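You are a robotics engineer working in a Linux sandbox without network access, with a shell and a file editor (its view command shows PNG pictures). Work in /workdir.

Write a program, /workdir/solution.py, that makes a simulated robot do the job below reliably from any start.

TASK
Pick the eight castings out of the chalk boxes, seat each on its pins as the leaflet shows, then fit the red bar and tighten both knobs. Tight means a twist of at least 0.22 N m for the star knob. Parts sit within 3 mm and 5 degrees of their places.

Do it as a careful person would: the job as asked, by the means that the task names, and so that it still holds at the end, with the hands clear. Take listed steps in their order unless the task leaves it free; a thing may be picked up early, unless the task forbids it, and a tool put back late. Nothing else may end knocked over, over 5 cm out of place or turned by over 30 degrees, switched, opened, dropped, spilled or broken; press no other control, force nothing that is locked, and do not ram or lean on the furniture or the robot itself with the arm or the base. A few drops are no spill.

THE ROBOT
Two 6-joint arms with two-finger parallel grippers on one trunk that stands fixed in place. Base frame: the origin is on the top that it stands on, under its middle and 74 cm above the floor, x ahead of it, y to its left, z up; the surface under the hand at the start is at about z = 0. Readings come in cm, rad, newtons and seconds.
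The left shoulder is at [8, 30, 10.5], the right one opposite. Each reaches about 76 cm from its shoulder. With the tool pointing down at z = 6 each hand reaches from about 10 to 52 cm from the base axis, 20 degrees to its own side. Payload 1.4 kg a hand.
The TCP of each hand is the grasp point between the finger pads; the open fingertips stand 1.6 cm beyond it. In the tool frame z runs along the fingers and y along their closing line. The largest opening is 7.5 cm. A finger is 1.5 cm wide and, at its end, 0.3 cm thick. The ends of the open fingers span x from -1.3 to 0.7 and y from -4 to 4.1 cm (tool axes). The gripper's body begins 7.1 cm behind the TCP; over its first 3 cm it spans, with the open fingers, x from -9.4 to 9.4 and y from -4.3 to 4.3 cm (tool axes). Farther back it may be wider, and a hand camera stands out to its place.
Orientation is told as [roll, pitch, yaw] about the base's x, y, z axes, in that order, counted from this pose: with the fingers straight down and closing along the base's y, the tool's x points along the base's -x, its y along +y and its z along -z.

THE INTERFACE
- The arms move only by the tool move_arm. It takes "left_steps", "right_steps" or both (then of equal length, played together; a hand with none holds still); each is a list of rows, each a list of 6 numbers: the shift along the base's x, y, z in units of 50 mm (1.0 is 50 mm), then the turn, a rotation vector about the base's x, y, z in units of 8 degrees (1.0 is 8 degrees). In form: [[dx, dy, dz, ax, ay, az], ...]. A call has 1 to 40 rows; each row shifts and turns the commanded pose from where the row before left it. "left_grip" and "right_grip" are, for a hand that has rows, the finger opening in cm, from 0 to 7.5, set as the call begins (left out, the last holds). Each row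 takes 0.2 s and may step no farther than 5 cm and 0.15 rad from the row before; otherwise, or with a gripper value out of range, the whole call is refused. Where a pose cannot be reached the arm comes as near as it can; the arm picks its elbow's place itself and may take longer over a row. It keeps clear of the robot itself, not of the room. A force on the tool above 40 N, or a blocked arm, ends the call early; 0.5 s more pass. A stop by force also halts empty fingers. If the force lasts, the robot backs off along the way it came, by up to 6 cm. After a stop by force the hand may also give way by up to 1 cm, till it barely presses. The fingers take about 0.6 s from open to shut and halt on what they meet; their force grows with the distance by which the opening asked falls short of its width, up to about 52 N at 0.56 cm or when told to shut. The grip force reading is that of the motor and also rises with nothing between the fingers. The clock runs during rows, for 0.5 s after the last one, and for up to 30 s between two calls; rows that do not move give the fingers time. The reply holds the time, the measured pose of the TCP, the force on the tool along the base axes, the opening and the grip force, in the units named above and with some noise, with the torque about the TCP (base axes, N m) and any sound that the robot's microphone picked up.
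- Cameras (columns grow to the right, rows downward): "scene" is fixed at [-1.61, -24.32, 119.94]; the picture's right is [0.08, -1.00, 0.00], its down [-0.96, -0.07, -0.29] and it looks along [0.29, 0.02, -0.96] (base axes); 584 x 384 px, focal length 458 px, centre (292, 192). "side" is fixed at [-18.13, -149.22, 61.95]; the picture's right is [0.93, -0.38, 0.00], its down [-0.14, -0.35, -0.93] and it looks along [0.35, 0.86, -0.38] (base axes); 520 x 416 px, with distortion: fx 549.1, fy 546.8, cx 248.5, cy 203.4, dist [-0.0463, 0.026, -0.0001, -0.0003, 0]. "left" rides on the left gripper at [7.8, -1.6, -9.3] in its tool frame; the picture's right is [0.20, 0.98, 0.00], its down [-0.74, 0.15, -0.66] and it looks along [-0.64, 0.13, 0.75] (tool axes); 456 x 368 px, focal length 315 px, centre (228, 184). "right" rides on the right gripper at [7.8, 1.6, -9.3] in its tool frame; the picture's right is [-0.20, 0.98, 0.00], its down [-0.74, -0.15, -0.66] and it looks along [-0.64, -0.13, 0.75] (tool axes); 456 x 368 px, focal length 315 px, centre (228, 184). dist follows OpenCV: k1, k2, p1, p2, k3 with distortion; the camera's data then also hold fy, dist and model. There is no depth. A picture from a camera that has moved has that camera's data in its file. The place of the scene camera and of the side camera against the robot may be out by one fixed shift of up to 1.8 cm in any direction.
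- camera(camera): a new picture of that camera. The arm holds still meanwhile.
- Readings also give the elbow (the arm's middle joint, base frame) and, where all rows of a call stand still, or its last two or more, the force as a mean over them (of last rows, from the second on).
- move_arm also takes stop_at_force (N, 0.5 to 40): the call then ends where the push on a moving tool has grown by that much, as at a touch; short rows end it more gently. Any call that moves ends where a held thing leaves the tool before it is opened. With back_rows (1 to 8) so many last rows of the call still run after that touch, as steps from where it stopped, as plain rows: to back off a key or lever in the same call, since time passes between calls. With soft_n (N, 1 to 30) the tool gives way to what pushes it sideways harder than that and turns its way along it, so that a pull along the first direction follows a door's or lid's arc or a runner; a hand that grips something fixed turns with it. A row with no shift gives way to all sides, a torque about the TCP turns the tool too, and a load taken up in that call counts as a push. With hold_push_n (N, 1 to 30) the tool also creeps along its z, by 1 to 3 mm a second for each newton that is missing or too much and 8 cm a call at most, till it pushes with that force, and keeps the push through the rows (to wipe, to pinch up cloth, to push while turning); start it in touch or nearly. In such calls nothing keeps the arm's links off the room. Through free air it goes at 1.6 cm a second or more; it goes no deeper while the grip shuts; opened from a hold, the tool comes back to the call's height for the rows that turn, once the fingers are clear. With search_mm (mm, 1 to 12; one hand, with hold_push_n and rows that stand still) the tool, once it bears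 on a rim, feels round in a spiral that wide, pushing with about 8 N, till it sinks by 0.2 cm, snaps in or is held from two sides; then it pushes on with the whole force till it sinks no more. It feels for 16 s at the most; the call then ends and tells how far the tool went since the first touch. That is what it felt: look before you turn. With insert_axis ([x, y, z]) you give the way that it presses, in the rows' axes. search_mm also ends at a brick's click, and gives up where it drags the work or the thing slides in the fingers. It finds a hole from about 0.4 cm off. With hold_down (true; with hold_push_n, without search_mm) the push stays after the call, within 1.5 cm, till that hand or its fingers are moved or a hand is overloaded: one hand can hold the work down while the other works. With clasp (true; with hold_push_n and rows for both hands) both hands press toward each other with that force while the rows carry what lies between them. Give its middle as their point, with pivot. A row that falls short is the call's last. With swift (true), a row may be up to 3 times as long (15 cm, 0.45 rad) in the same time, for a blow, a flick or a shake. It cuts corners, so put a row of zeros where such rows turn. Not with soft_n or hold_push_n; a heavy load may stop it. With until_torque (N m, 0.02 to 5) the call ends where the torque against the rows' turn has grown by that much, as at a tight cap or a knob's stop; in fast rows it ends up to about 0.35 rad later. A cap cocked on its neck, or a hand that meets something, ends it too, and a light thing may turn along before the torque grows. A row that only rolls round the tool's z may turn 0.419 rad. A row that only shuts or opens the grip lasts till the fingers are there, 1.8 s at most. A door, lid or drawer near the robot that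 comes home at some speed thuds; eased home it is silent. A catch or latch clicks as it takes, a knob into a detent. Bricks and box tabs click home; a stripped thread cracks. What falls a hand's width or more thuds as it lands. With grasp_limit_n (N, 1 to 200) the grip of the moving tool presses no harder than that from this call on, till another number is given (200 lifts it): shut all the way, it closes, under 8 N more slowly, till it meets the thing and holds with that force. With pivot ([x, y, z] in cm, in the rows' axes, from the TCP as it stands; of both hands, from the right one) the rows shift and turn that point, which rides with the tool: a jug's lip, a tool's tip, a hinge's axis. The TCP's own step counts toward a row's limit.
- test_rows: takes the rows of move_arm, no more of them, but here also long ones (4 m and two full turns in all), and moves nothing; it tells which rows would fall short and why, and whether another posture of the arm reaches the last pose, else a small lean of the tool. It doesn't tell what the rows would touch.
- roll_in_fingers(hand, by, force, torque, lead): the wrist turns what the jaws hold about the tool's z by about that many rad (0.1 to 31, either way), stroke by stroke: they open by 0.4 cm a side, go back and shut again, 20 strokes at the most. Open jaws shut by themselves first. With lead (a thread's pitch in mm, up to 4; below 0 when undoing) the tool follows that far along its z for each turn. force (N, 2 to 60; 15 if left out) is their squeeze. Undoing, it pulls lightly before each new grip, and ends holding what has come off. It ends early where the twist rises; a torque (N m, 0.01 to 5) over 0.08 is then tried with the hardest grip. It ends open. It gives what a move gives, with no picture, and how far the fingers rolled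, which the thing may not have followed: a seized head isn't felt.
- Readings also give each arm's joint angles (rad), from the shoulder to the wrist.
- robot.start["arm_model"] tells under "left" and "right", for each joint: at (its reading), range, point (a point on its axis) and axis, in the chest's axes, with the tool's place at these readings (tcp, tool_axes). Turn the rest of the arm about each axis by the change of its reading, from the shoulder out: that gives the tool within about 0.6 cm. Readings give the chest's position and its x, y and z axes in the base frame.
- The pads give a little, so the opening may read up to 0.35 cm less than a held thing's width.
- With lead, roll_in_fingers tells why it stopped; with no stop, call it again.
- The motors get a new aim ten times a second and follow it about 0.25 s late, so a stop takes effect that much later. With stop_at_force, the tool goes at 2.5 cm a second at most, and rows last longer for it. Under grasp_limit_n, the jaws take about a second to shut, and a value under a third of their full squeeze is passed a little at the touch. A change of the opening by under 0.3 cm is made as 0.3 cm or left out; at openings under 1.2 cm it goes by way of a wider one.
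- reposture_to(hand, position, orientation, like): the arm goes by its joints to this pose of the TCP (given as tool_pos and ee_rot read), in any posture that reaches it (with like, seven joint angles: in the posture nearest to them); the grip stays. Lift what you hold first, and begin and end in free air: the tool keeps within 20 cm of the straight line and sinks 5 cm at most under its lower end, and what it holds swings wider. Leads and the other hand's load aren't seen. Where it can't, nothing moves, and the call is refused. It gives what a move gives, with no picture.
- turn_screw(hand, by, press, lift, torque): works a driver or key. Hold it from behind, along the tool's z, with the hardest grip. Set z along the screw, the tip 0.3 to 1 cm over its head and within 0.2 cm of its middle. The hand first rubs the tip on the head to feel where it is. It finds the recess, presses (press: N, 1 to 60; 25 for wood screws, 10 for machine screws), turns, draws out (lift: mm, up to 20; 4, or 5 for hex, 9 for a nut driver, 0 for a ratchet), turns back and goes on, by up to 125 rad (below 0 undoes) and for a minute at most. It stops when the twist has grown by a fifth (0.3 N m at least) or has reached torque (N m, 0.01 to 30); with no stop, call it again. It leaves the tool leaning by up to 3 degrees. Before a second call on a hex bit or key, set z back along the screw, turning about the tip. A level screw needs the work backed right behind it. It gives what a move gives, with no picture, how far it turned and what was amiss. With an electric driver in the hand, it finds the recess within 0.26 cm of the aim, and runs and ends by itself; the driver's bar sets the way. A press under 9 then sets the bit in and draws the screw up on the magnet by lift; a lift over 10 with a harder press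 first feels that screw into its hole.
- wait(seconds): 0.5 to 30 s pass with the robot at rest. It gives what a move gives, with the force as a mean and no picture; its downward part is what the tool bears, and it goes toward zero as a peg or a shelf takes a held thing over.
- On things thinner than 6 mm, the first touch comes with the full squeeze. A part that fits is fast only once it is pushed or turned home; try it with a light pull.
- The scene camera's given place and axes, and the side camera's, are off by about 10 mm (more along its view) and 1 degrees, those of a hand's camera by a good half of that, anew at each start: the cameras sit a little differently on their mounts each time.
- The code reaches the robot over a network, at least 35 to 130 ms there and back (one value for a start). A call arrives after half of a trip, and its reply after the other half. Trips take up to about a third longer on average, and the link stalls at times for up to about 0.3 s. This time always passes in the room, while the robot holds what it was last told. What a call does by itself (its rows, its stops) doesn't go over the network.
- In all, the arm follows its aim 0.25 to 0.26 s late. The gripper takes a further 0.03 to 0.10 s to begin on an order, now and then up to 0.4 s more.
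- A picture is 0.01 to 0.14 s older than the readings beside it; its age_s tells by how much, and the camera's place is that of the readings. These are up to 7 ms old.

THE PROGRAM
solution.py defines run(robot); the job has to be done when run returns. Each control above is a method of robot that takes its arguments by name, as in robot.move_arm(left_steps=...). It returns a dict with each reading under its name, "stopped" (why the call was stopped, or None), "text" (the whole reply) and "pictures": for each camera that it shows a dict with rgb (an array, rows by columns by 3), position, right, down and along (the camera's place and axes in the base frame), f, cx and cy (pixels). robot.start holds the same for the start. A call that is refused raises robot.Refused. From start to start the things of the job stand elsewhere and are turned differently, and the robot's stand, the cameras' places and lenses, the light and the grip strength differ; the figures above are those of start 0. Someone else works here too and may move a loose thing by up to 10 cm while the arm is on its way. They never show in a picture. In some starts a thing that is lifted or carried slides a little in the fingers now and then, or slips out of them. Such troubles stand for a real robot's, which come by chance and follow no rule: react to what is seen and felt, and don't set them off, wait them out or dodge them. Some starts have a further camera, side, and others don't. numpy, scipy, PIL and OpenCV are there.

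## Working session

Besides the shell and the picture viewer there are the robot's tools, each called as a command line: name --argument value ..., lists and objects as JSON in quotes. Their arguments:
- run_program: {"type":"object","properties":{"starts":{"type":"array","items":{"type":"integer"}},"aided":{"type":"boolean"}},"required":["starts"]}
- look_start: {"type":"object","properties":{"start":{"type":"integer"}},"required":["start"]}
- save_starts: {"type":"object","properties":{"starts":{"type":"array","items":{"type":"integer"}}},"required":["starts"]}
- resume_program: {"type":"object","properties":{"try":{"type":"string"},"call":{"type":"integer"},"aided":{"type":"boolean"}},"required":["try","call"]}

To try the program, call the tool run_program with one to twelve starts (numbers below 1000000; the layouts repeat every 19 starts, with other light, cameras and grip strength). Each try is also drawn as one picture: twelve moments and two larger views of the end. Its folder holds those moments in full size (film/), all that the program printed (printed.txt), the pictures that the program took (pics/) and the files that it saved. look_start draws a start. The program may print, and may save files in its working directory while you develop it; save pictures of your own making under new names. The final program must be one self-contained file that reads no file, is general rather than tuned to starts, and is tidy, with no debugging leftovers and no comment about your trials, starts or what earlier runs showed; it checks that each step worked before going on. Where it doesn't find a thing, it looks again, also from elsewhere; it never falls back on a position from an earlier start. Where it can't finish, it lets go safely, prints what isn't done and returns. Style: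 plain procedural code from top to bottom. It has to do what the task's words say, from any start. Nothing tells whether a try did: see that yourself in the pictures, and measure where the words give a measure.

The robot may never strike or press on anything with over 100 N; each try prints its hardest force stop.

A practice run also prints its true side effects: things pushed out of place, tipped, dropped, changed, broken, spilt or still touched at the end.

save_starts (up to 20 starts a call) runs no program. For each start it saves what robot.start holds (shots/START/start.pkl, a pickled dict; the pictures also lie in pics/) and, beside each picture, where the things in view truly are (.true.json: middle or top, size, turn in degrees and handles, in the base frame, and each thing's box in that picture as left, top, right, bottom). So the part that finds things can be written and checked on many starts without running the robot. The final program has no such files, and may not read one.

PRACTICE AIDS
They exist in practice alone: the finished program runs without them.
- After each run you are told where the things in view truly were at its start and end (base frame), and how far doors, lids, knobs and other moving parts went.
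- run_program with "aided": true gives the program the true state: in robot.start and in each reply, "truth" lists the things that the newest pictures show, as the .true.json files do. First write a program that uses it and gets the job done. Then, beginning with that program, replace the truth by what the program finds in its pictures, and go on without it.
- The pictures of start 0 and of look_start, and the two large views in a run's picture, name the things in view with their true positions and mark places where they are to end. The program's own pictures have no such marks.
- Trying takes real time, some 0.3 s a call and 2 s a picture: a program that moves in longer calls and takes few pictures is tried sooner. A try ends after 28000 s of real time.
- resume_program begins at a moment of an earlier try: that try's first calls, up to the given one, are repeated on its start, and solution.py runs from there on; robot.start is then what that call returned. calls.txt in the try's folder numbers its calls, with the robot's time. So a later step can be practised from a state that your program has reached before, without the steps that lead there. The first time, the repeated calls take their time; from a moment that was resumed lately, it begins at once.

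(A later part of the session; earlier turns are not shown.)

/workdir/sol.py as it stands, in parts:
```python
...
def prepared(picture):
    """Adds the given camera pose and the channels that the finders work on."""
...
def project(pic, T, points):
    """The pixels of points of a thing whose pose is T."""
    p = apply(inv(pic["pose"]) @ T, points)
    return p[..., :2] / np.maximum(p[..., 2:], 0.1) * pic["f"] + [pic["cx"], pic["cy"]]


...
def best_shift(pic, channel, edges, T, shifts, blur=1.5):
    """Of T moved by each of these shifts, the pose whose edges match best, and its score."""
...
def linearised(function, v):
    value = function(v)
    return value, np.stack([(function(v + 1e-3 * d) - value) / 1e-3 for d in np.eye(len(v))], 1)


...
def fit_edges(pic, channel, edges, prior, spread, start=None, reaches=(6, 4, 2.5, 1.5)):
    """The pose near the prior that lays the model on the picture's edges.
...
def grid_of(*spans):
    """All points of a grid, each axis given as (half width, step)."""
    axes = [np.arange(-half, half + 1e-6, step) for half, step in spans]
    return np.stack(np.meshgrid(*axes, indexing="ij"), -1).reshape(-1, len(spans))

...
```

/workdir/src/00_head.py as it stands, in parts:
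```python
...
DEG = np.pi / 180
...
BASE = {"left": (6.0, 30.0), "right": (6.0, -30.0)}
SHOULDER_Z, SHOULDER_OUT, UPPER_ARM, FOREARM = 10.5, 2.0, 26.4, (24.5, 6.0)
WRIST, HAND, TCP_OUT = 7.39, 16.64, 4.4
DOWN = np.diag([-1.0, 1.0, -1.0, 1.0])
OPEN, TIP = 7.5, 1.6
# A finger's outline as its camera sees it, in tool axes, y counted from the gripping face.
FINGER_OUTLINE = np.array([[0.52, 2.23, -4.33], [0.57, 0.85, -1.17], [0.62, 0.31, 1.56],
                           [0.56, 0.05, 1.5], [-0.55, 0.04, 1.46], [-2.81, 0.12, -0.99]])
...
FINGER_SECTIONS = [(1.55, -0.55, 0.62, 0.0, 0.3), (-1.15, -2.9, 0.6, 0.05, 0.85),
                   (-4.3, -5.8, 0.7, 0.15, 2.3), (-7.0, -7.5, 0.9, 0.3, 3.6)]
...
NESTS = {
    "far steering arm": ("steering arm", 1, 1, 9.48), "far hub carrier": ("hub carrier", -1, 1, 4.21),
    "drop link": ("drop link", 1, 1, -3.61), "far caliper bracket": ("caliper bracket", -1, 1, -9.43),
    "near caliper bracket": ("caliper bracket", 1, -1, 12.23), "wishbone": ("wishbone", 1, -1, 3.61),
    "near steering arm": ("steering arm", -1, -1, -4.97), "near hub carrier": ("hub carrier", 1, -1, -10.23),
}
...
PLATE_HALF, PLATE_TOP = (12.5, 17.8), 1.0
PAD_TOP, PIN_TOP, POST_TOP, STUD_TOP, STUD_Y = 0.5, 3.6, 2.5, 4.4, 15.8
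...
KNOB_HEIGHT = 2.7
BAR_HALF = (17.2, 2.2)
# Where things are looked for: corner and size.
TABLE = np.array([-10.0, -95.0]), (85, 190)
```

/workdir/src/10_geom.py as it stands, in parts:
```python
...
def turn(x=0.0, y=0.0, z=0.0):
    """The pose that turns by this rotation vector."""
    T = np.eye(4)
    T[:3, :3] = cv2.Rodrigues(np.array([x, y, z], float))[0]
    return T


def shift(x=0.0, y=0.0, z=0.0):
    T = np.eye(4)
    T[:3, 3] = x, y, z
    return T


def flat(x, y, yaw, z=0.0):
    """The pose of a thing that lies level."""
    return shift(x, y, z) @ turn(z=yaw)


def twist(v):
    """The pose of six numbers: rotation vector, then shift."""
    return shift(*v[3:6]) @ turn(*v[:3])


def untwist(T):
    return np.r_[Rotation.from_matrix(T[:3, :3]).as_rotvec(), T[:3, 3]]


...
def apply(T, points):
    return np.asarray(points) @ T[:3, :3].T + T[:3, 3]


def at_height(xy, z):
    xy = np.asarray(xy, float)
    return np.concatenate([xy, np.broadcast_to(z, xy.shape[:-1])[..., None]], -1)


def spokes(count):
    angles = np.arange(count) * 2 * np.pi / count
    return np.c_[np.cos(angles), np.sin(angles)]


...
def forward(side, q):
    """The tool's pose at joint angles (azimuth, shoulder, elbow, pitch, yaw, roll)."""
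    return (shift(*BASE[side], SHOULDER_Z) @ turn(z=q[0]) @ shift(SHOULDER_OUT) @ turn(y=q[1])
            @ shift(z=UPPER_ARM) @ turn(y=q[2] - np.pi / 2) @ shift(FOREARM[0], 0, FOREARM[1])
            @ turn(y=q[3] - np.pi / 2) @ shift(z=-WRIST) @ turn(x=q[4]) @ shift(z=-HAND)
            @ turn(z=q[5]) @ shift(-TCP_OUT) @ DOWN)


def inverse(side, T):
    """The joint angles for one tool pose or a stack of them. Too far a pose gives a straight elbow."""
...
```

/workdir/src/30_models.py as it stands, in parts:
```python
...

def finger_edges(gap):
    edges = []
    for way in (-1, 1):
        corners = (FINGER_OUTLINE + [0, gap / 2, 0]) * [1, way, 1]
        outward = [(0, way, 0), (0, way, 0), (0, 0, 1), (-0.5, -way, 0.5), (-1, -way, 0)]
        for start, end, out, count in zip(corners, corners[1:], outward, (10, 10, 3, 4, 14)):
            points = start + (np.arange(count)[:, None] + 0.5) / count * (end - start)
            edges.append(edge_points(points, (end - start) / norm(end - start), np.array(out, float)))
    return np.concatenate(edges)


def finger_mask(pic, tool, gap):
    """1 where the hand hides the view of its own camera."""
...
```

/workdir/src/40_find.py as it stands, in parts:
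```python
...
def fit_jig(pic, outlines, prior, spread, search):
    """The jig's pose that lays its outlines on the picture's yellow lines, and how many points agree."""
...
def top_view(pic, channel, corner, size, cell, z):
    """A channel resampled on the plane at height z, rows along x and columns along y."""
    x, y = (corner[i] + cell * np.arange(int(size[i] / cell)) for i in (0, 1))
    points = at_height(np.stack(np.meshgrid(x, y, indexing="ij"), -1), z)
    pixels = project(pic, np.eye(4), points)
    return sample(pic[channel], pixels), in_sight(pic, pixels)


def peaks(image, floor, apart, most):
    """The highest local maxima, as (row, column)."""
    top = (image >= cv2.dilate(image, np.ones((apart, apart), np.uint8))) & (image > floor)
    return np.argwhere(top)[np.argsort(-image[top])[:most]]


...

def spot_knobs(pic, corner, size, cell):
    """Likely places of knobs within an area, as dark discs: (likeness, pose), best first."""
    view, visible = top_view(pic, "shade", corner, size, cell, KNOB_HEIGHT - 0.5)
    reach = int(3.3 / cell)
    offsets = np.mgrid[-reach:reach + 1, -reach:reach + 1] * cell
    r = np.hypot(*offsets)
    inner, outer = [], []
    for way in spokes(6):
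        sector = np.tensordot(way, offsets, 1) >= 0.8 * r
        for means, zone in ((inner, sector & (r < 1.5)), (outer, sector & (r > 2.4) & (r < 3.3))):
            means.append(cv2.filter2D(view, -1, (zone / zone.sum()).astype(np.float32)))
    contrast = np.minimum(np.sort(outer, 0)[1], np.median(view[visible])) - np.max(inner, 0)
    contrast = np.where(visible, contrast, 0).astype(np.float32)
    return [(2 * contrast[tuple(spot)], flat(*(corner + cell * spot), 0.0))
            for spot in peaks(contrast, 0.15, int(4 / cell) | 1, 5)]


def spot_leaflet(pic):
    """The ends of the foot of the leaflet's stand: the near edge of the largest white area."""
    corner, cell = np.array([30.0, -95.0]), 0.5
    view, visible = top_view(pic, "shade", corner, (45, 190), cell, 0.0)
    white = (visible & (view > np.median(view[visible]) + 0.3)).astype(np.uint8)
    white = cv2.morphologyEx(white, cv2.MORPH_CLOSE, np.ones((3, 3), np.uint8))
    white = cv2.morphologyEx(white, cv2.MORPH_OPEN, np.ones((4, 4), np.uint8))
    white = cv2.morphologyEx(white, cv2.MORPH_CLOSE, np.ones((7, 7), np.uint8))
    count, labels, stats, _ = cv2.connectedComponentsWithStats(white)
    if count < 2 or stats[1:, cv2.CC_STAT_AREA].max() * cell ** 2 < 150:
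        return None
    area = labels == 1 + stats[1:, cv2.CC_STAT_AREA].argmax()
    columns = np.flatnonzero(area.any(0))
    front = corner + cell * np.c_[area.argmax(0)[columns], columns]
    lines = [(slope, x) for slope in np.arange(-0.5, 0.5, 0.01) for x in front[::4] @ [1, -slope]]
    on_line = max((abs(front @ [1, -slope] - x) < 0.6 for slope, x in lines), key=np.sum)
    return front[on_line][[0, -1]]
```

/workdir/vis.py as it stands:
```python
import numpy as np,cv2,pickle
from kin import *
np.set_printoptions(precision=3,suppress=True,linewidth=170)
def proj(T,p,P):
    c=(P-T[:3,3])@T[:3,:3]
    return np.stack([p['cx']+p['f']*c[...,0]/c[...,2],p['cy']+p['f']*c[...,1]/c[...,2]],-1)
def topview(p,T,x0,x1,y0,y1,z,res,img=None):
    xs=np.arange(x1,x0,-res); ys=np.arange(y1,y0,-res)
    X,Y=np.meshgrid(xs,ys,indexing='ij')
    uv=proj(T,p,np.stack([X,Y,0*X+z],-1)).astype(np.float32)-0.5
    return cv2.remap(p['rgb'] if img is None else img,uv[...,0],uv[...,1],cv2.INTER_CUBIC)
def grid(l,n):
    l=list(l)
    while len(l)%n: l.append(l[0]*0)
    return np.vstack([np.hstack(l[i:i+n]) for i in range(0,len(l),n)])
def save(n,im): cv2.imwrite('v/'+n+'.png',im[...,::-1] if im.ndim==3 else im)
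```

View /workdir/v/a.png

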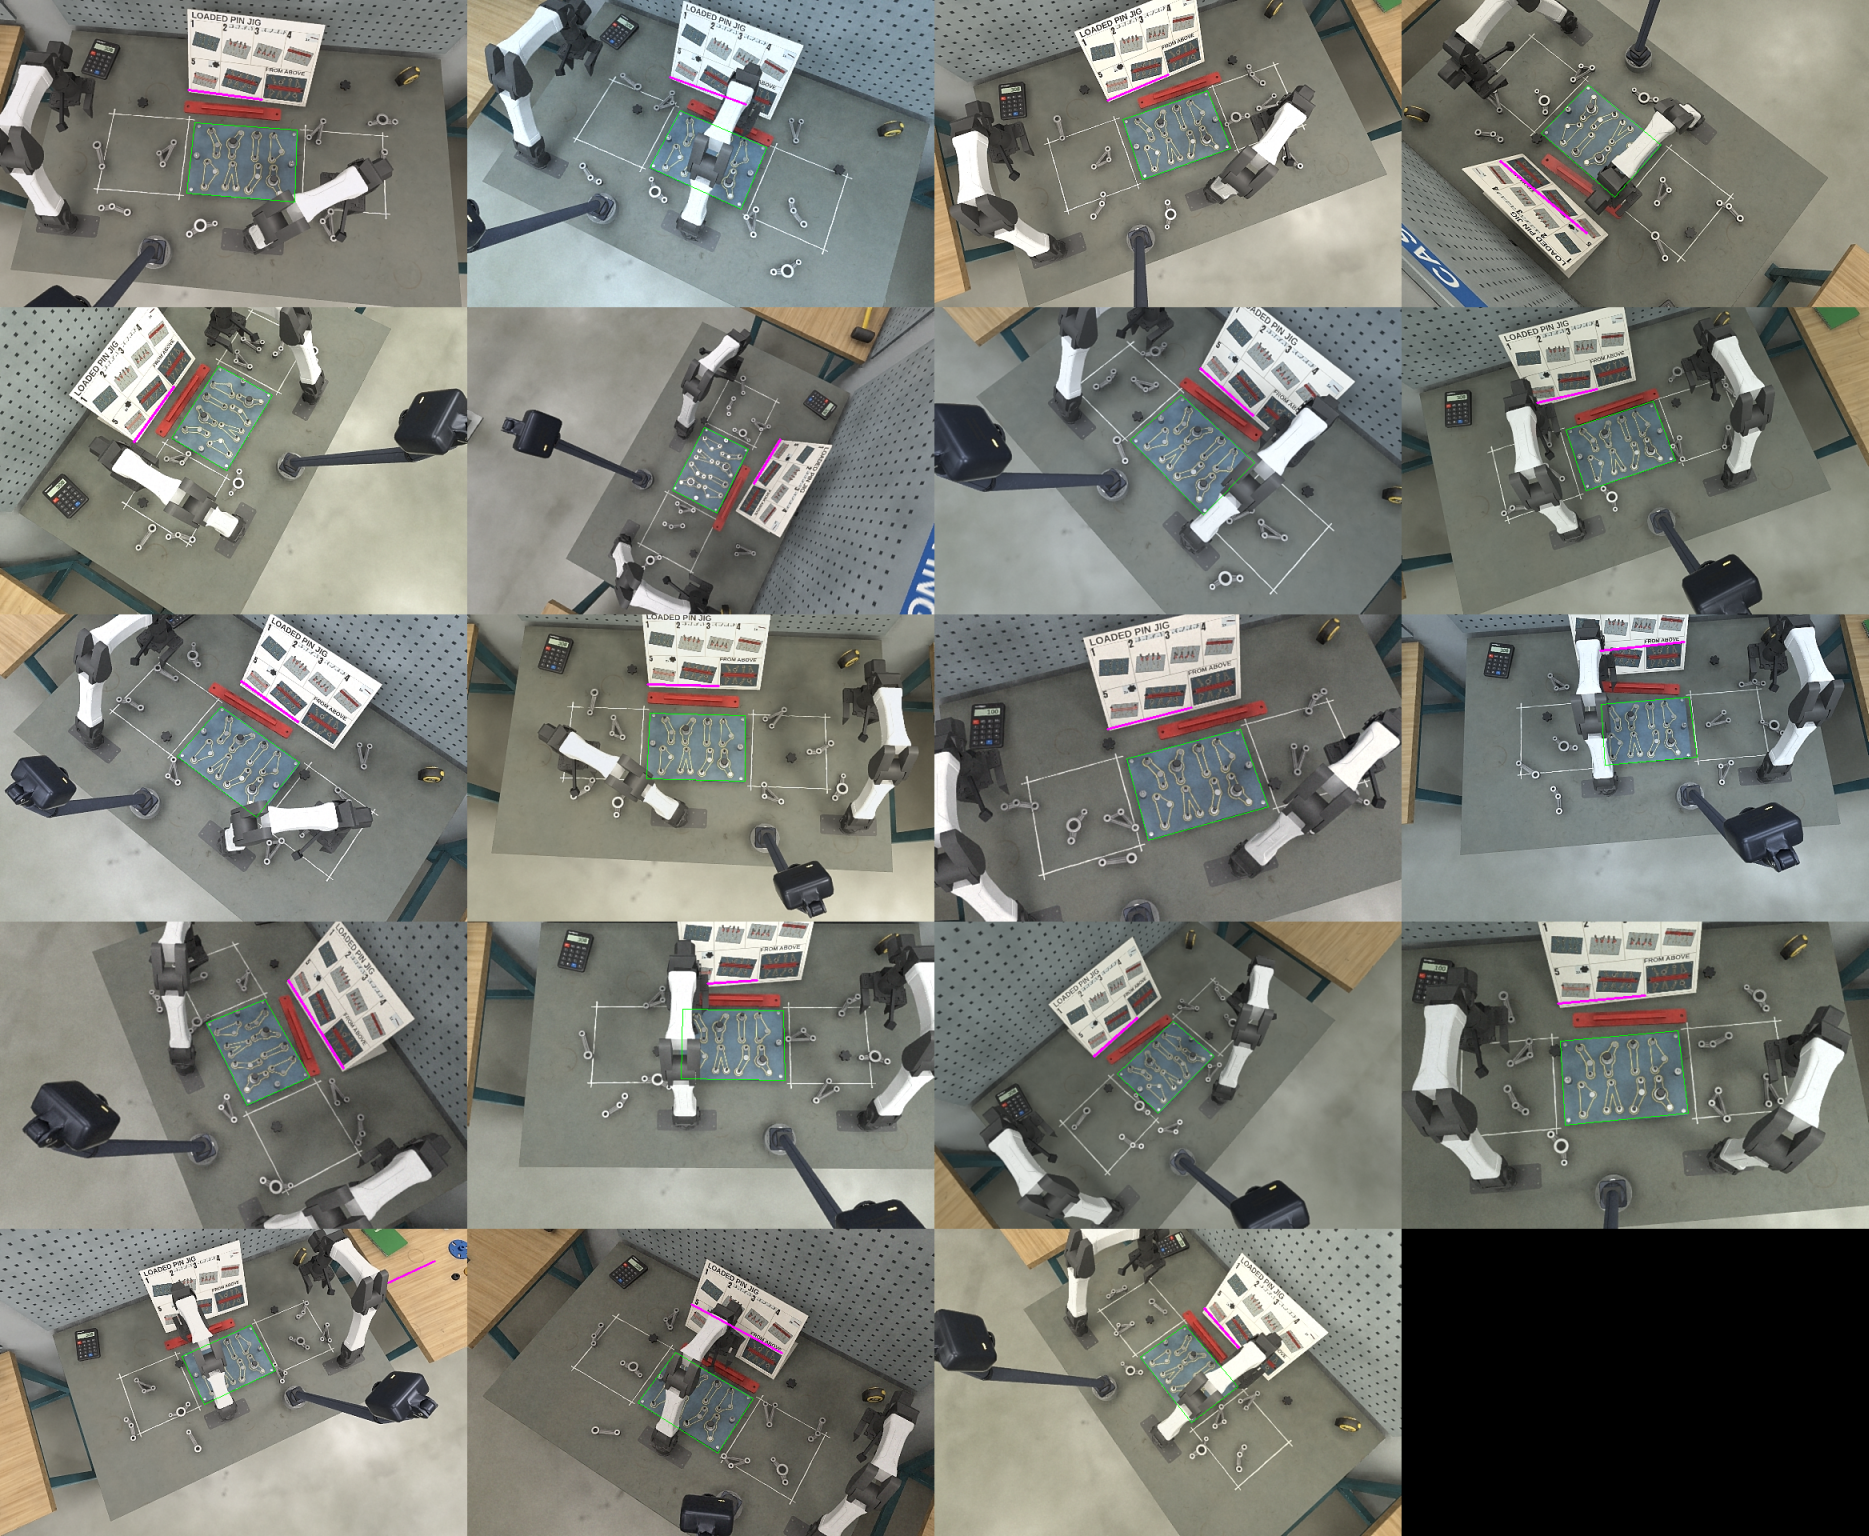

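```bash
cd /workdir && python - <<'E'
p='src/40_find.py'; s=open(p).read()
i=s.index('def spot_knobs')
s=s[:i]+'''def spot_knobs(pic, corner, size, cell):
    """Likely places of knobs within an area, as dark discs on the bare table: (likeness, pose), best first."""
    view, visible = top_view(pic, "shade", corner, size, cell, KNOB_HEIGHT - 0.5)
    if not visible.any():
        return []
    view = view - np.median(view[visible])
    reach = int(3.6 / cell)
    offsets = np.mgrid[-reach:reach + 1, -reach:reach + 1] * cell
    r = np.hypot(*offsets)
    inner, outer = [], []
    for way in spokes(6):
        sector = np.tensordot(way, offsets, 1) >= 0.8 * r
        for means, zone in ((inner, sector & (r < 1.5)), (outer, sector & (r > 2.6) & (r < 3.6))):
            means.append(cv2.filter2D(view, -1, (zone / zone.sum()).astype(np.float32)))
    around = np.median(outer, 0)
    contrast = np.minimum(around - np.max(inner, 0), 0.4) - np.sort(abs(outer - around), 0)[3] - abs(around) / 2
    contrast = np.where(visible, cv2.blur(contrast, (3, 3)), 0).astype(np.float32)
    return [(3 * contrast[tuple(spot)], flat(*(corner + cell * spot), 0.0))
            for spot in peaks(contrast, 0.1, int(4 / cell) | 1, 5)]


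def spot_leaflet(pic, jig):
    """The ends of the foot of the leaflet's stand: the near edge of the white area beyond the jig."""
    corner, cell = jig[:2, 3] + [8, -50], 0.25
    view, visible = top_view(pic, "shade", corner, (36, 100), cell, 0.0)
    table = np.median(top_view(pic, "shade", corner - [25, 0], (25, 100), 1.0, 0.0)[0])
    white = cv2.morphologyEx((visible & (view > table + 0.25)).astype(np.uint8), cv2.MORPH_CLOSE, np.ones((5, 5)))
    count, labels, stats, _ = cv2.connectedComponentsWithStats(white)
    if count < 2 or stats[1:, cv2.CC_STAT_AREA].max() * cell ** 2 < 100:
        return None
    area = labels == 1 + stats[1:, cv2.CC_STAT_AREA].argmax()
    columns = np.flatnonzero(area.any(0))
    front = corner + cell * np.c_[area.argmax(0)[columns], columns]
    lines = [(slope, x) for slope in np.arange(-0.5, 0.5, 0.01) for x in front[::8] @ [1, -slope]]
    on_line = max((abs(front @ [1, -slope] - x) < 0.5 for slope, x in lines), key=np.sum)
    return front[on_line][[0, -1]]
'''
open(p,'w').write(s)
p='src/00_head.py'; s=open(p).read()
s=s.replace('''OPEN, TIP = 7.5, 1.6
''','''JOINT_RANGE = {"left": np.array([[-1.7, -1.2, 0.6, -1.5, -1.45, -2.03], [2.55, 2.0, 3.0, 1.52, 1.45, 2.03]]),
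               "right": np.array([[-2.55, -1.2, 0.6, -1.5, -1.45, -2.03], [1.7, 2.0, 3.0, 1.52, 1.45, 2.03]])}
# Friction makes a joint trail its command by about TRAIL; LEVER is its distance from the tool.
TRAIL = np.array([0.42, 1.5, 1.25, 1.4, 1.05, 0.8]) * DEG
LEVER = np.array([40.0, 40.0, 36.0, 25.0, 18.0, 8.0])
TUCKED = np.array([0.0, 0.0, 1.55, 1.35, 0.0, 0.0])
OPEN, TIP = 7.5, 1.6
''')
s+='''
# ---------------------------------------------------------------- the belief

# One vector holds what the hand cameras teach: the jig's x, y, yaw and z, the x, y and yaw of the
# loose thing in view, and for each arm six joint offsets, two sags and the camera's tilt.
JIG_AT, LOOSE_AT = slice(0, 4), slice(4, 7)
ARM_AT = {"left": slice(7, 18), "right": slice(18, 29)}
DOUBT = np.r_[4.0, 4.0, 0.05, 0.1, 4.0, 4.0, 0.5, np.tile(np.repeat([2.0, 0.7, 0.6], [6, 2, 3]) * DEG, 2)]
VIEW_NOISE = np.array([0.3 * DEG] * 3 + [0.12] * 3)
'''
open(p,'w').write(s)
E
cat > src/50_arm.py <<'E'

# ---------------------------------------------------------------- the arms

def read_pose(reply, side):
    T = shift(*reply[side + "_tool_pos"])
    T[:3, :3] = Rotation.from_euler("xyz", reply[side + "_ee_rot"]).as_matrix()
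    return T @ DOWN


def new_arm(start, side):
    tool = read_pose(start, side)
    mount = inv(tool) @ prepared(start["pictures"][side])["given"]
    return dict(side=side, q=inverse(side, tool), command=inverse(side, tool), bias=np.zeros(6), trail=TRAIL.copy(),
                gap=start[side + "_finger_gap"], given_mount=mount, mount=mount, load=np.zeros((0, 3)), parked=False)


def joint_errors(errors, q):
    """How far the joints truly lie from their readings: offsets, and sag as the arm stretches."""
    forearm = np.sin(q[..., 1] + q[..., 2])
    total = errors[:6] + np.zeros_like(q)
    total[..., 1] += errors[6] * (np.sin(q[..., 1]) + forearm - 1.3)
    total[..., 2] += errors[7] * (forearm - 0.9)
    return total


def pose_at(belief, side, q):
    errors = belief[ARM_AT[side]]
    return forward(side, q + joint_errors(errors, q)) @ turn(*errors[8:])


def tool_of(job, arm):
    return pose_at(job["belief"], arm["side"], arm["q"])


def joints_for(job, side, T):
    """The joint readings at which the tool truly has this pose."""
    errors = job["belief"][ARM_AT[side]]
    q = inverse(side, T @ turn(*-errors[8:]))
    return q - joint_errors(errors, q - errors[:6])


def leeway(job, side, T):
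    """How far the joints stay from their limits at these poses, with room left for their trail."""
    q, (low, high) = joints_for(job, side, T), JOINT_RANGE[side]
    bend = q[..., 2] + job["belief"][ARM_AT[side]][2] - low[2]
    return np.minimum((np.minimum(q - low, high - q) - TRAIL).min(-1), bend)


def take_reply(job, reply):
    for side, arm in job["arms"].items():
        arm["q"] = inverse(side, read_pose(reply, side))
        arm["gap"] = reply[side + "_finger_gap"]
    return reply


def rows_for(arm, commands):
    """The rows of move_arm that lead through these joint commands."""
    rows = []
    for q in np.clip(commands, *JOINT_RANGE[arm["side"]]):
        before, after = forward(arm["side"], arm["command"]), forward(arm["side"], q)
        row = np.r_[(after - before)[:3, 3] / 5, untwist(after @ inv(before))[:3] / (8 * DEG)]
        parts = int(max(norm(row[:3]), norm(row[3:])) / 0.98) + 1
        rows += [(row / parts).tolist()] * parts
        arm["command"] = q
    return rows


def drive(job, arm, path, rest=2, touching=False, **options):
    """Follows a path of joint readings, each joint led by as much as it trails. False if it was stopped."""
    path = np.vstack([arm["q"], path])
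    ways, way, last = np.zeros_like(path), np.zeros(6), path[0]
    for k, q in enumerate(path):
        moves = abs(q - last) * LEVER > 0.04
        ways[k] = way = np.where(moves, np.sign(q - last), way)
        last = np.where(moves, q, last)
    ways = np.where(ways == 0, ways[(ways != 0).argmax(0), np.arange(6)], ways)
    rows = rows_for(arm, np.where(ways == 0, arm["command"], path + arm["bias"] + ways * arm["trail"]))
    rows += [[0.0] * 6] * rest
    arm["parked"] = False
    for k in range(0, len(rows), 40):
        reply = take_reply(job, job["robot"].move_arm(**{arm["side"] + "_steps": rows[k:k + 40]}, **options))
        if reply["stopped"]:
            arm["command"] = arm["q"].copy()
            return False
    if not touching:
        miss = np.clip(path[-1] - arm["q"], -TRAIL, TRAIL) * abs(way) * (0.5 if len(path) < 8 else 0.2)
        arm["bias"] = np.clip(arm["bias"] + miss, -3 * TRAIL, 3 * TRAIL)
        arm["trail"] = np.clip(arm["trail"] + 0.3 * miss * way, 0.6 * TRAIL, 1.5 * TRAIL)
    return True


def slide(job, arm, goal, pace=1.0, **options):
    """Moves the tool along a straight line, by about pace cm a row."""
    start = tool_of(job, arm)
    way = untwist(inv(start) @ goal)
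    count = int(max(norm(way[3:]), 25 * norm(way[:3])) / pace) + 1
    poses = np.array([start @ twist(way * k / count) for k in range(1, count + 1)])
    return drive(job, arm, joints_for(job, arm["side"], poses), **options)


def miss_of(job, arm, goal, points):
    """How far the worst of these points of the tool lies from where the goal puts it."""
    return norm(apply(tool_of(job, arm), points) - apply(goal, points), axis=1).max()


def settle(job, arm, goal, points, tolerance, tries=4):
    for _ in range(tries):
        if miss_of(job, arm, goal, points) < tolerance:
            break
        slide(job, arm, goal)


def set_fingers(job, arm, opening, **options):
    side = arm["side"]
    return take_reply(job, job["robot"].move_arm(**{side + "_steps": [[0.0] * 6], side + "_grip": opening}, **options))


def joint_path(start, goal, lift, pace):
    """Joint readings from start to goal, drawn toward the tucked posture on the way by this share."""
    t = np.linspace(0, 1, 101)[:, None]
    swing = np.clip((t - 0.2 * lift) / (1 - 0.4 * lift), 0, 1)
    path = start + swing * (goal - start)
    path[:, 1:5] += lift * np.clip(np.minimum(t, 1 - t) / 0.25, 0, 1) * (TUCKED - path)[:, 1:5]
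    length = np.r_[0, np.cumsum(norm(np.diff(path, axis=0) * np.maximum(LEVER, 24), axis=1) + 1e-6)]
    count = int(length[-1] / pace) + 3
    share = np.arange(1, count + 1) / count
    ease = min(0.5, 2.5 / count)
    share = np.cumsum(np.minimum(np.minimum(share, 1 - share + 0.5 / count) / ease, 1))
    return np.stack([np.interp(share / share[-1] * length[-1], length, joint) for joint in path.T], 1)


def swing_to(job, arm, q):
    """Goes through free air to these joint readings, no higher than it has to."""
    best = None
    for lift in (0, 0.1, 0.2, 0.35, 0.5, 0.75, 1.0):
        path = np.vstack([arm["q"], joint_path(arm["q"], q, lift, 1.5)])
        poses = np.array([pose_at(job["belief"], arm["side"], step) for step in path])
        room = clearance(job["wide map"], poses, np.r_[hand_points(arm["gap"]), arm["load"]])
        steps = np.arange(len(room))
        wanted = np.minimum(1.2, np.minimum(room[0] + 0.1 * steps, room[-1] + 0.1 * steps[::-1]) - 0.3)
        if best is None or (room - wanted).min() > best[0]:
            best = ((room - wanted).min(), lift)
        if best[0] >= 0:
            break
    return drive(job, arm, joint_path(arm["q"], q, best[1], 3.5 if len(arm["load"]) else 5.0))


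def park(job, arm, azimuth=2.2):
    """Folds the arm away, out of the other's way and the scene camera's view."""
    if not arm["parked"]:
        swing_to(job, arm, TUCKED + [np.sign(BASE[arm["side"]][1]) * azimuth, 0, 0, 0, 0, 0])
        arm["parked"] = True


def travel(job, arm, goal):
    for other in job["arms"].values():
        if other is not arm:
            park(job, other)
    return swing_to(job, arm, joints_for(job, arm["side"], goal))


# ---------------------------------------------------------------- room to move

def hand_points(gap):
    """Points on the fingers, the gripper's body and its camera, in tool axes."""
    fingers = [(x, way * (gap / 2 + y), z) for way in (-1, 1)
               for level in np.linspace(FINGER_SECTIONS[:-1], FINGER_SECTIONS[1:], 4).reshape(-1, 5)
               for z, back, front, inner, outer in [level]
               for x in np.linspace(back, front, 4) for y in (inner, outer)]
    body = grid_of((5.0, 2.5), (4.3, 4.3), (7.0, 3.5)) + [-TCP_OUT, 0, -14.1]
    camera = grid_of((1.6, 1.6), (3.2, 1.6), (1.5, 3.0)) + [7.8, 0, -9.3]
    return np.r_[fingers, body, camera]


def map_cells(xy):
    return np.clip(np.rint((xy - MAP[0]) / MAP_CELL).astype(int), 0, np.array(MAP[1]) - 1)


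def clearance(heights, poses, points):
    """For each pose, the least height of these points of the tool over what stands below them."""
    world = np.einsum("kij,nj->kni", poses[:, :3, :3], points) + poses[:, None, :3, 3]
    cells = map_cells(world[..., :2])
    return (world[..., 2] - heights[cells[..., 0], cells[..., 1]]).min(1)


def raise_map(heights, points):
    cells = map_cells(points[:, :2])
    np.maximum.at(heights, (cells[:, 0], cells[:, 1]), points[:, 2])


def disc(x, y, radius, z):
    xy = grid_of(*[(radius, MAP_CELL / 2)] * 2)
    return at_height(xy[norm(xy, axis=1) <= radius] + [x, y], z)


def draw_maps(job, without=None):
    """Height maps of all that stands on the table, grown by a small margin and by a wide one."""
    heights = np.zeros(MAP[1], np.float32)
    for x, y, radius, z in FIXTURES:
        raise_map(heights, disc(x, y, radius, z))
    heights[map_cells(np.array([WALL_X, 0]))[0]:] = 100
    if job["leaflet"] is not None:
        start, end = job["leaflet"]
        slope = grid_of((5.0, MAP_CELL / 2), (norm(end - start) / 2 + 1, MAP_CELL / 2)) + [5, 0]
        stand = flat(*(start + end) / 2, np.arctan2(start[0] - end[0], end[1] - start[1]))
        raise_map(heights, apply(stand, at_height(slope, 1.5 + slope[:, 0] * LEAFLET_SLOPE)))
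    if job["jig seen"]:
        raise_map(heights, apply(jig_of(job["belief"]), job["jig relief"]))
    for name, T in job["places"].items():
        if name != without:
            raise_map(heights, apply(T, job["models"][name]["relief"]))
    for key, cells in (("close map", 3), ("wide map", 13)):
        job[key] = cv2.dilate(heights, cv2.getStructuringElement(cv2.MORPH_ELLIPSE, (cells, cells)))
E
cat > src/60_see.py <<'E'

# ---------------------------------------------------------------- looking and learning

def jig_of(belief):
    return flat(*belief[JIG_AT])


def loose_of(belief):
    return flat(*belief[LOOSE_AT])


def aim_camera(job, pic):
    """Gives a hand camera's picture the pose that the belief puts it at."""
    arm = job["arms"][pic["side"]]
    pic["tool"] = pose_at(job["belief"], arm["side"], pic["q"])
    pic["pose"] = pic["tool"] @ arm["mount"]
    return pic


def look(job, arm):
    side = arm["side"]
    pic = prepared(job["robot"].camera(camera=side)["pictures"][side])
    arm["q"] = inverse(side, pic["given"] @ inv(arm["given_mount"]))
    pic = aim_camera(job, dict(pic, side=side, q=arm["q"], gap=arm["gap"]))
    pic["hidden"] = finger_mask(pic, pic["tool"], arm["gap"])
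    return pic


def learn(job, pic, place, fit):
    """Updates the belief from one sighting of a thing whose pose is place(belief).

    Returns the thing's pose as the arm should take it from where it is now.
    """
    side, mount = pic["side"], job["arms"][pic["side"]]["mount"]
    seen = inv(pic["pose"]) @ fit["pose"]

    def miss(belief):
        return untwist(inv(pose_at(belief, side, pic["q"]) @ mount @ seen) @ place(belief))

    blur = 4 * fit["covariance"]
    noise = blur + np.diag(VIEW_NOISE ** 2)
    belief, doubt = job["belief"], job["doubt"]
    for _ in range(2):
        r, jacobian = linearised(miss, belief)
        r = r + jacobian @ (job["belief"] - belief)
        scatter = jacobian @ doubt @ jacobian.T + noise
        surprise = max(1.0, r @ inv(scatter) @ r / 20)
        gain = doubt @ jacobian.T @ inv(scatter + (surprise ** 2 - 1) * noise)
        belief = job["belief"] - gain @ r
    job["belief"], job["doubt"] = belief, doubt - gain @ jacobian @ doubt
    return aim_camera(job, pic)["pose"] @ seen @ twist(blur @ inv(noise) @ miss(belief))


def see_jig(job, pic):
    """The jig's pose as this picture shows it, or as believed where too little of it shows."""
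    fit = fit_jig(pic, job["outlines"], jig_of(job["belief"]), np.array([0.02] * 3 + [0.6] * 3), 0.8)
    return learn(job, pic, jig_of, fit) if fit["count"] >= 150 else jig_of(job["belief"])


def view_poses(target, yaws, leans, distances):
    """Tool poses whose camera has the target in the free part of its picture, with their costs."""
    options = [(yaw, lean, distance) for yaw in yaws for lean in leans for distance in distances]
    poses = [shift(*target) @ turn(z=yaw) @ turn(y=-lean) @ DOWN @ shift(*-(CAMERA_AT + distance * VIEW_RAY))
             for yaw, lean, distance in options]
    return np.array(poses), np.array([distance + 20 * abs(lean) for _, lean, distance in options])


def view_from(job, side, target, yaw, distances=(18, 21, 25, 30, 36), yaw_cost=8.0):
    """The best free pose from which this hand sees the target, turned about as wished: (cost, pose)."""
    yaws = yaw + np.arange(-12, 12) * 15 * DEG
    poses, costs = view_poses(target, yaws, np.arange(-10, 31, 10) * DEG, distances)
    costs = costs + yaw_cost * np.repeat(abs(yaws - yaw), len(poses) // len(yaws))
    free = (leeway(job, side, poses) > 0.02) & (clearance(job["wide map"], poses, hand_points(OPEN)) > 2.0)
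    costs = np.where(free & (poses[:, 2, 3] > 6.0), costs, np.inf)
    return costs.min(), poses[costs.argmin()]


def fit_mount(arm, pics):
    """Finds where the camera sits on the hand, from the open fingers in its pictures."""
    fits = []
    for pic in pics:
        pic, edges = dict(pic, pose=arm["given_mount"], hidden=0 * pic["hidden"]), finger_edges(pic["gap"])
        rough = best_shift(pic, "shade", edges, np.eye(4), grid_of(*[(1.6, 0.16)] * 3), 2.5)[0]
        fits.append(fit_edges(pic, "shade", edges, np.eye(4), np.array([0.01] * 3 + [0.6] * 3), rough))
    fits = sorted(fits, key=lambda fit: -fit["match"])[:(len(fits) + 1) // 2]
    arm["mount"] = inv(twist(np.median([untwist(fit["pose"]) for fit in fits], 0))) @ arm["given_mount"]


def calibrate(job, arm):
    """Looks at the jig from several sides, to learn where it is and how the arm errs."""
    side, pics = arm["side"], []
    jig = jig_of(job["belief"])
    toward = np.arctan2(jig[1, 3] - BASE[side][1], jig[0, 3] - BASE[side][0])
    set_fingers(job, arm, OPEN)
    for x, y, yaw in ((0, 0, 0), (-4, 8, -70), (4, 8, 0), (4, -8, 70), (-4, -8, 0)):
        cost, pose = view_from(job, side, apply(jig, (x, y, 0)), toward + yaw * DEG, (26, 30, 36), 20.0)
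        if np.isfinite(cost) and travel(job, arm, pose):
            pics.append(look(job, arm))
    if not pics:
        return False
    fit_mount(arm, pics)
    for pic in pics:
        pic["hidden"] = finger_mask(aim_camera(job, pic), pic["tool"], pic["gap"])
    wide = np.array([0.06] * 3 + [3.0, 3.0, 1.5])
    trials = [(fit_jig(pic, job["outlines"], jig @ shift(z=z) @ turn(z=half), wide, 7.0), half, pic)
              for pic in pics for half in (0.0, np.pi) for z in (-1.0, 1.0)]
    fit, half, first = max(trials, key=lambda trial: trial[0]["count"] * trial[0]["match"])
    if fit["count"] < 200 or fit["match"] < 0.45:
        return False
    job["belief"][JIG_AT][2] += half
    learn(job, first, jig_of, fit)
    for pic in pics:
        fit = fit_jig(aim_camera(job, pic), job["outlines"], jig_of(job["belief"]), wide / 2, 3.0)
        if pic is not first and fit["count"] >= 200 and fit["match"] >= 0.45:
            learn(job, pic, jig_of, fit)
    return True


def scene_picture(job):
    """A picture of the scene camera, with the robot masked out."""
    pic = prepared(job["robot"].camera(camera="scene")["pictures"]["scene"])
    pic["pose"] = job["scene fix"] @ pic["given"]
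    limbs = [((0, 0, 0), (0, 0, 80), 6.0)]
    for side, arm in job["arms"].items():
        foot, tool = np.array([*BASE[side], 0.0]), tool_of(job, arm)
        elbow = apply(shift(*foot) @ turn(z=arm["q"][0]) @ shift(SHOULDER_OUT, 0, SHOULDER_Z) @ turn(y=arm["q"][1]),
                      (0, 0, UPPER_ARM))
        wrist, body = apply(tool, [(-TCP_OUT, 0, -HAND - WRIST), (0, 0, -7)])
        limbs += [(foot, foot + [0, 0, SHOULDER_Z], 6.5), (foot + [0, 0, SHOULDER_Z], elbow, 5.5),
                  (elbow, wrist, 7.0), (wrist, body, 9.5)]
    for start, end, radius in limbs:
        points = np.linspace(start, end, 30)
        for pixel, depth in zip(project(pic, np.eye(4), points), apply(inv(pic["pose"]), points)[:, 2]):
            cv2.circle(pic["hidden"], tuple(np.clip(pixel, -5000, 5000).astype(int).tolist()),
                       int(radius * pic["f"] / max(depth, 20)), 1.0, -1)
    return pic
E
python - <<'E'
p='/workdir/src/00_head.py'; s=open(p).read()
s=s.replace('''OPEN, TIP = 7.5, 1.6
''','''OPEN, TIP = 7.5, 1.6
CAMERA_AT, VIEW_RAY = np.array([7.8, 0.0, -9.3]), np.array([-0.52, 0.0, 0.854])
''')
s=s.replace('''# Where things are looked for''','''LEAFLET_SLOPE, WALL_X = 2.75, 75.0
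# The robot's post and the feet of its arms: x, y, radius, height.
FIXTURES = [(0, 0, 6.5, 4.0), (0, 0, 4.0, 100.0), (6, 30, 6.0, 16.0), (6, -30, 6.0, 16.0)]
# The height maps: corner and number of cells.
MAP, MAP_CELL = (np.array([-30.0, -105.0]), (440, 840)), 0.25
# Where things are looked for''')
open(p,'w').write(s)
p='/workdir/src/30_models.py'; s=open(p).read()
s=s.replace('''def finger_edges''','''def jig_relief():
    """Points on top of the jig's plate, pins and studs."""
    points = [at_height(grid_of((PLATE_HALF[0], MAP_CELL / 2), (PLATE_HALF[1], MAP_CELL / 2)), 0.0)]
    for model in map(casting_model, NESTS):
        for x, y, _, bore in model["bosses"]:
            points.append(disc(*apply(model["nest"], (x, y, 0))[:2], bore, PAD_TOP))
        for (x, y, _, bore), top in zip(model["bosses"][model["pinned"]], (INNER_PIN_TOP, PIN_TOP)):
            points.append(disc(*apply(model["nest"], (x, y, 0))[:2], bore, top))
    for y in (-STUD_Y, STUD_Y):
        points += [disc(0, y, 1.0, POST_TOP), disc(0, y, 0.4, STUD_TOP)]
    return np.concatenate(points)


def finger_edges''')
open(p,'w').write(s)
E
python - <<'E'
import pickle,cv2,numpy as np,sys
sys.path.insert(0,'/workdir')
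from vis import save,grid
s,log=pickle.load(open('/workdir/runs/003_start10/log.pkl','rb'))
import os; os.chdir('/workdir')
save('a',grid([cv2.resize(log[i]['pictures']['right']['rgb'],None,fx=2,fy=2,interpolation=cv2.INTER_CUBIC) for i in (2,9,17,26)],2))
E
```

```text
(no output)
```

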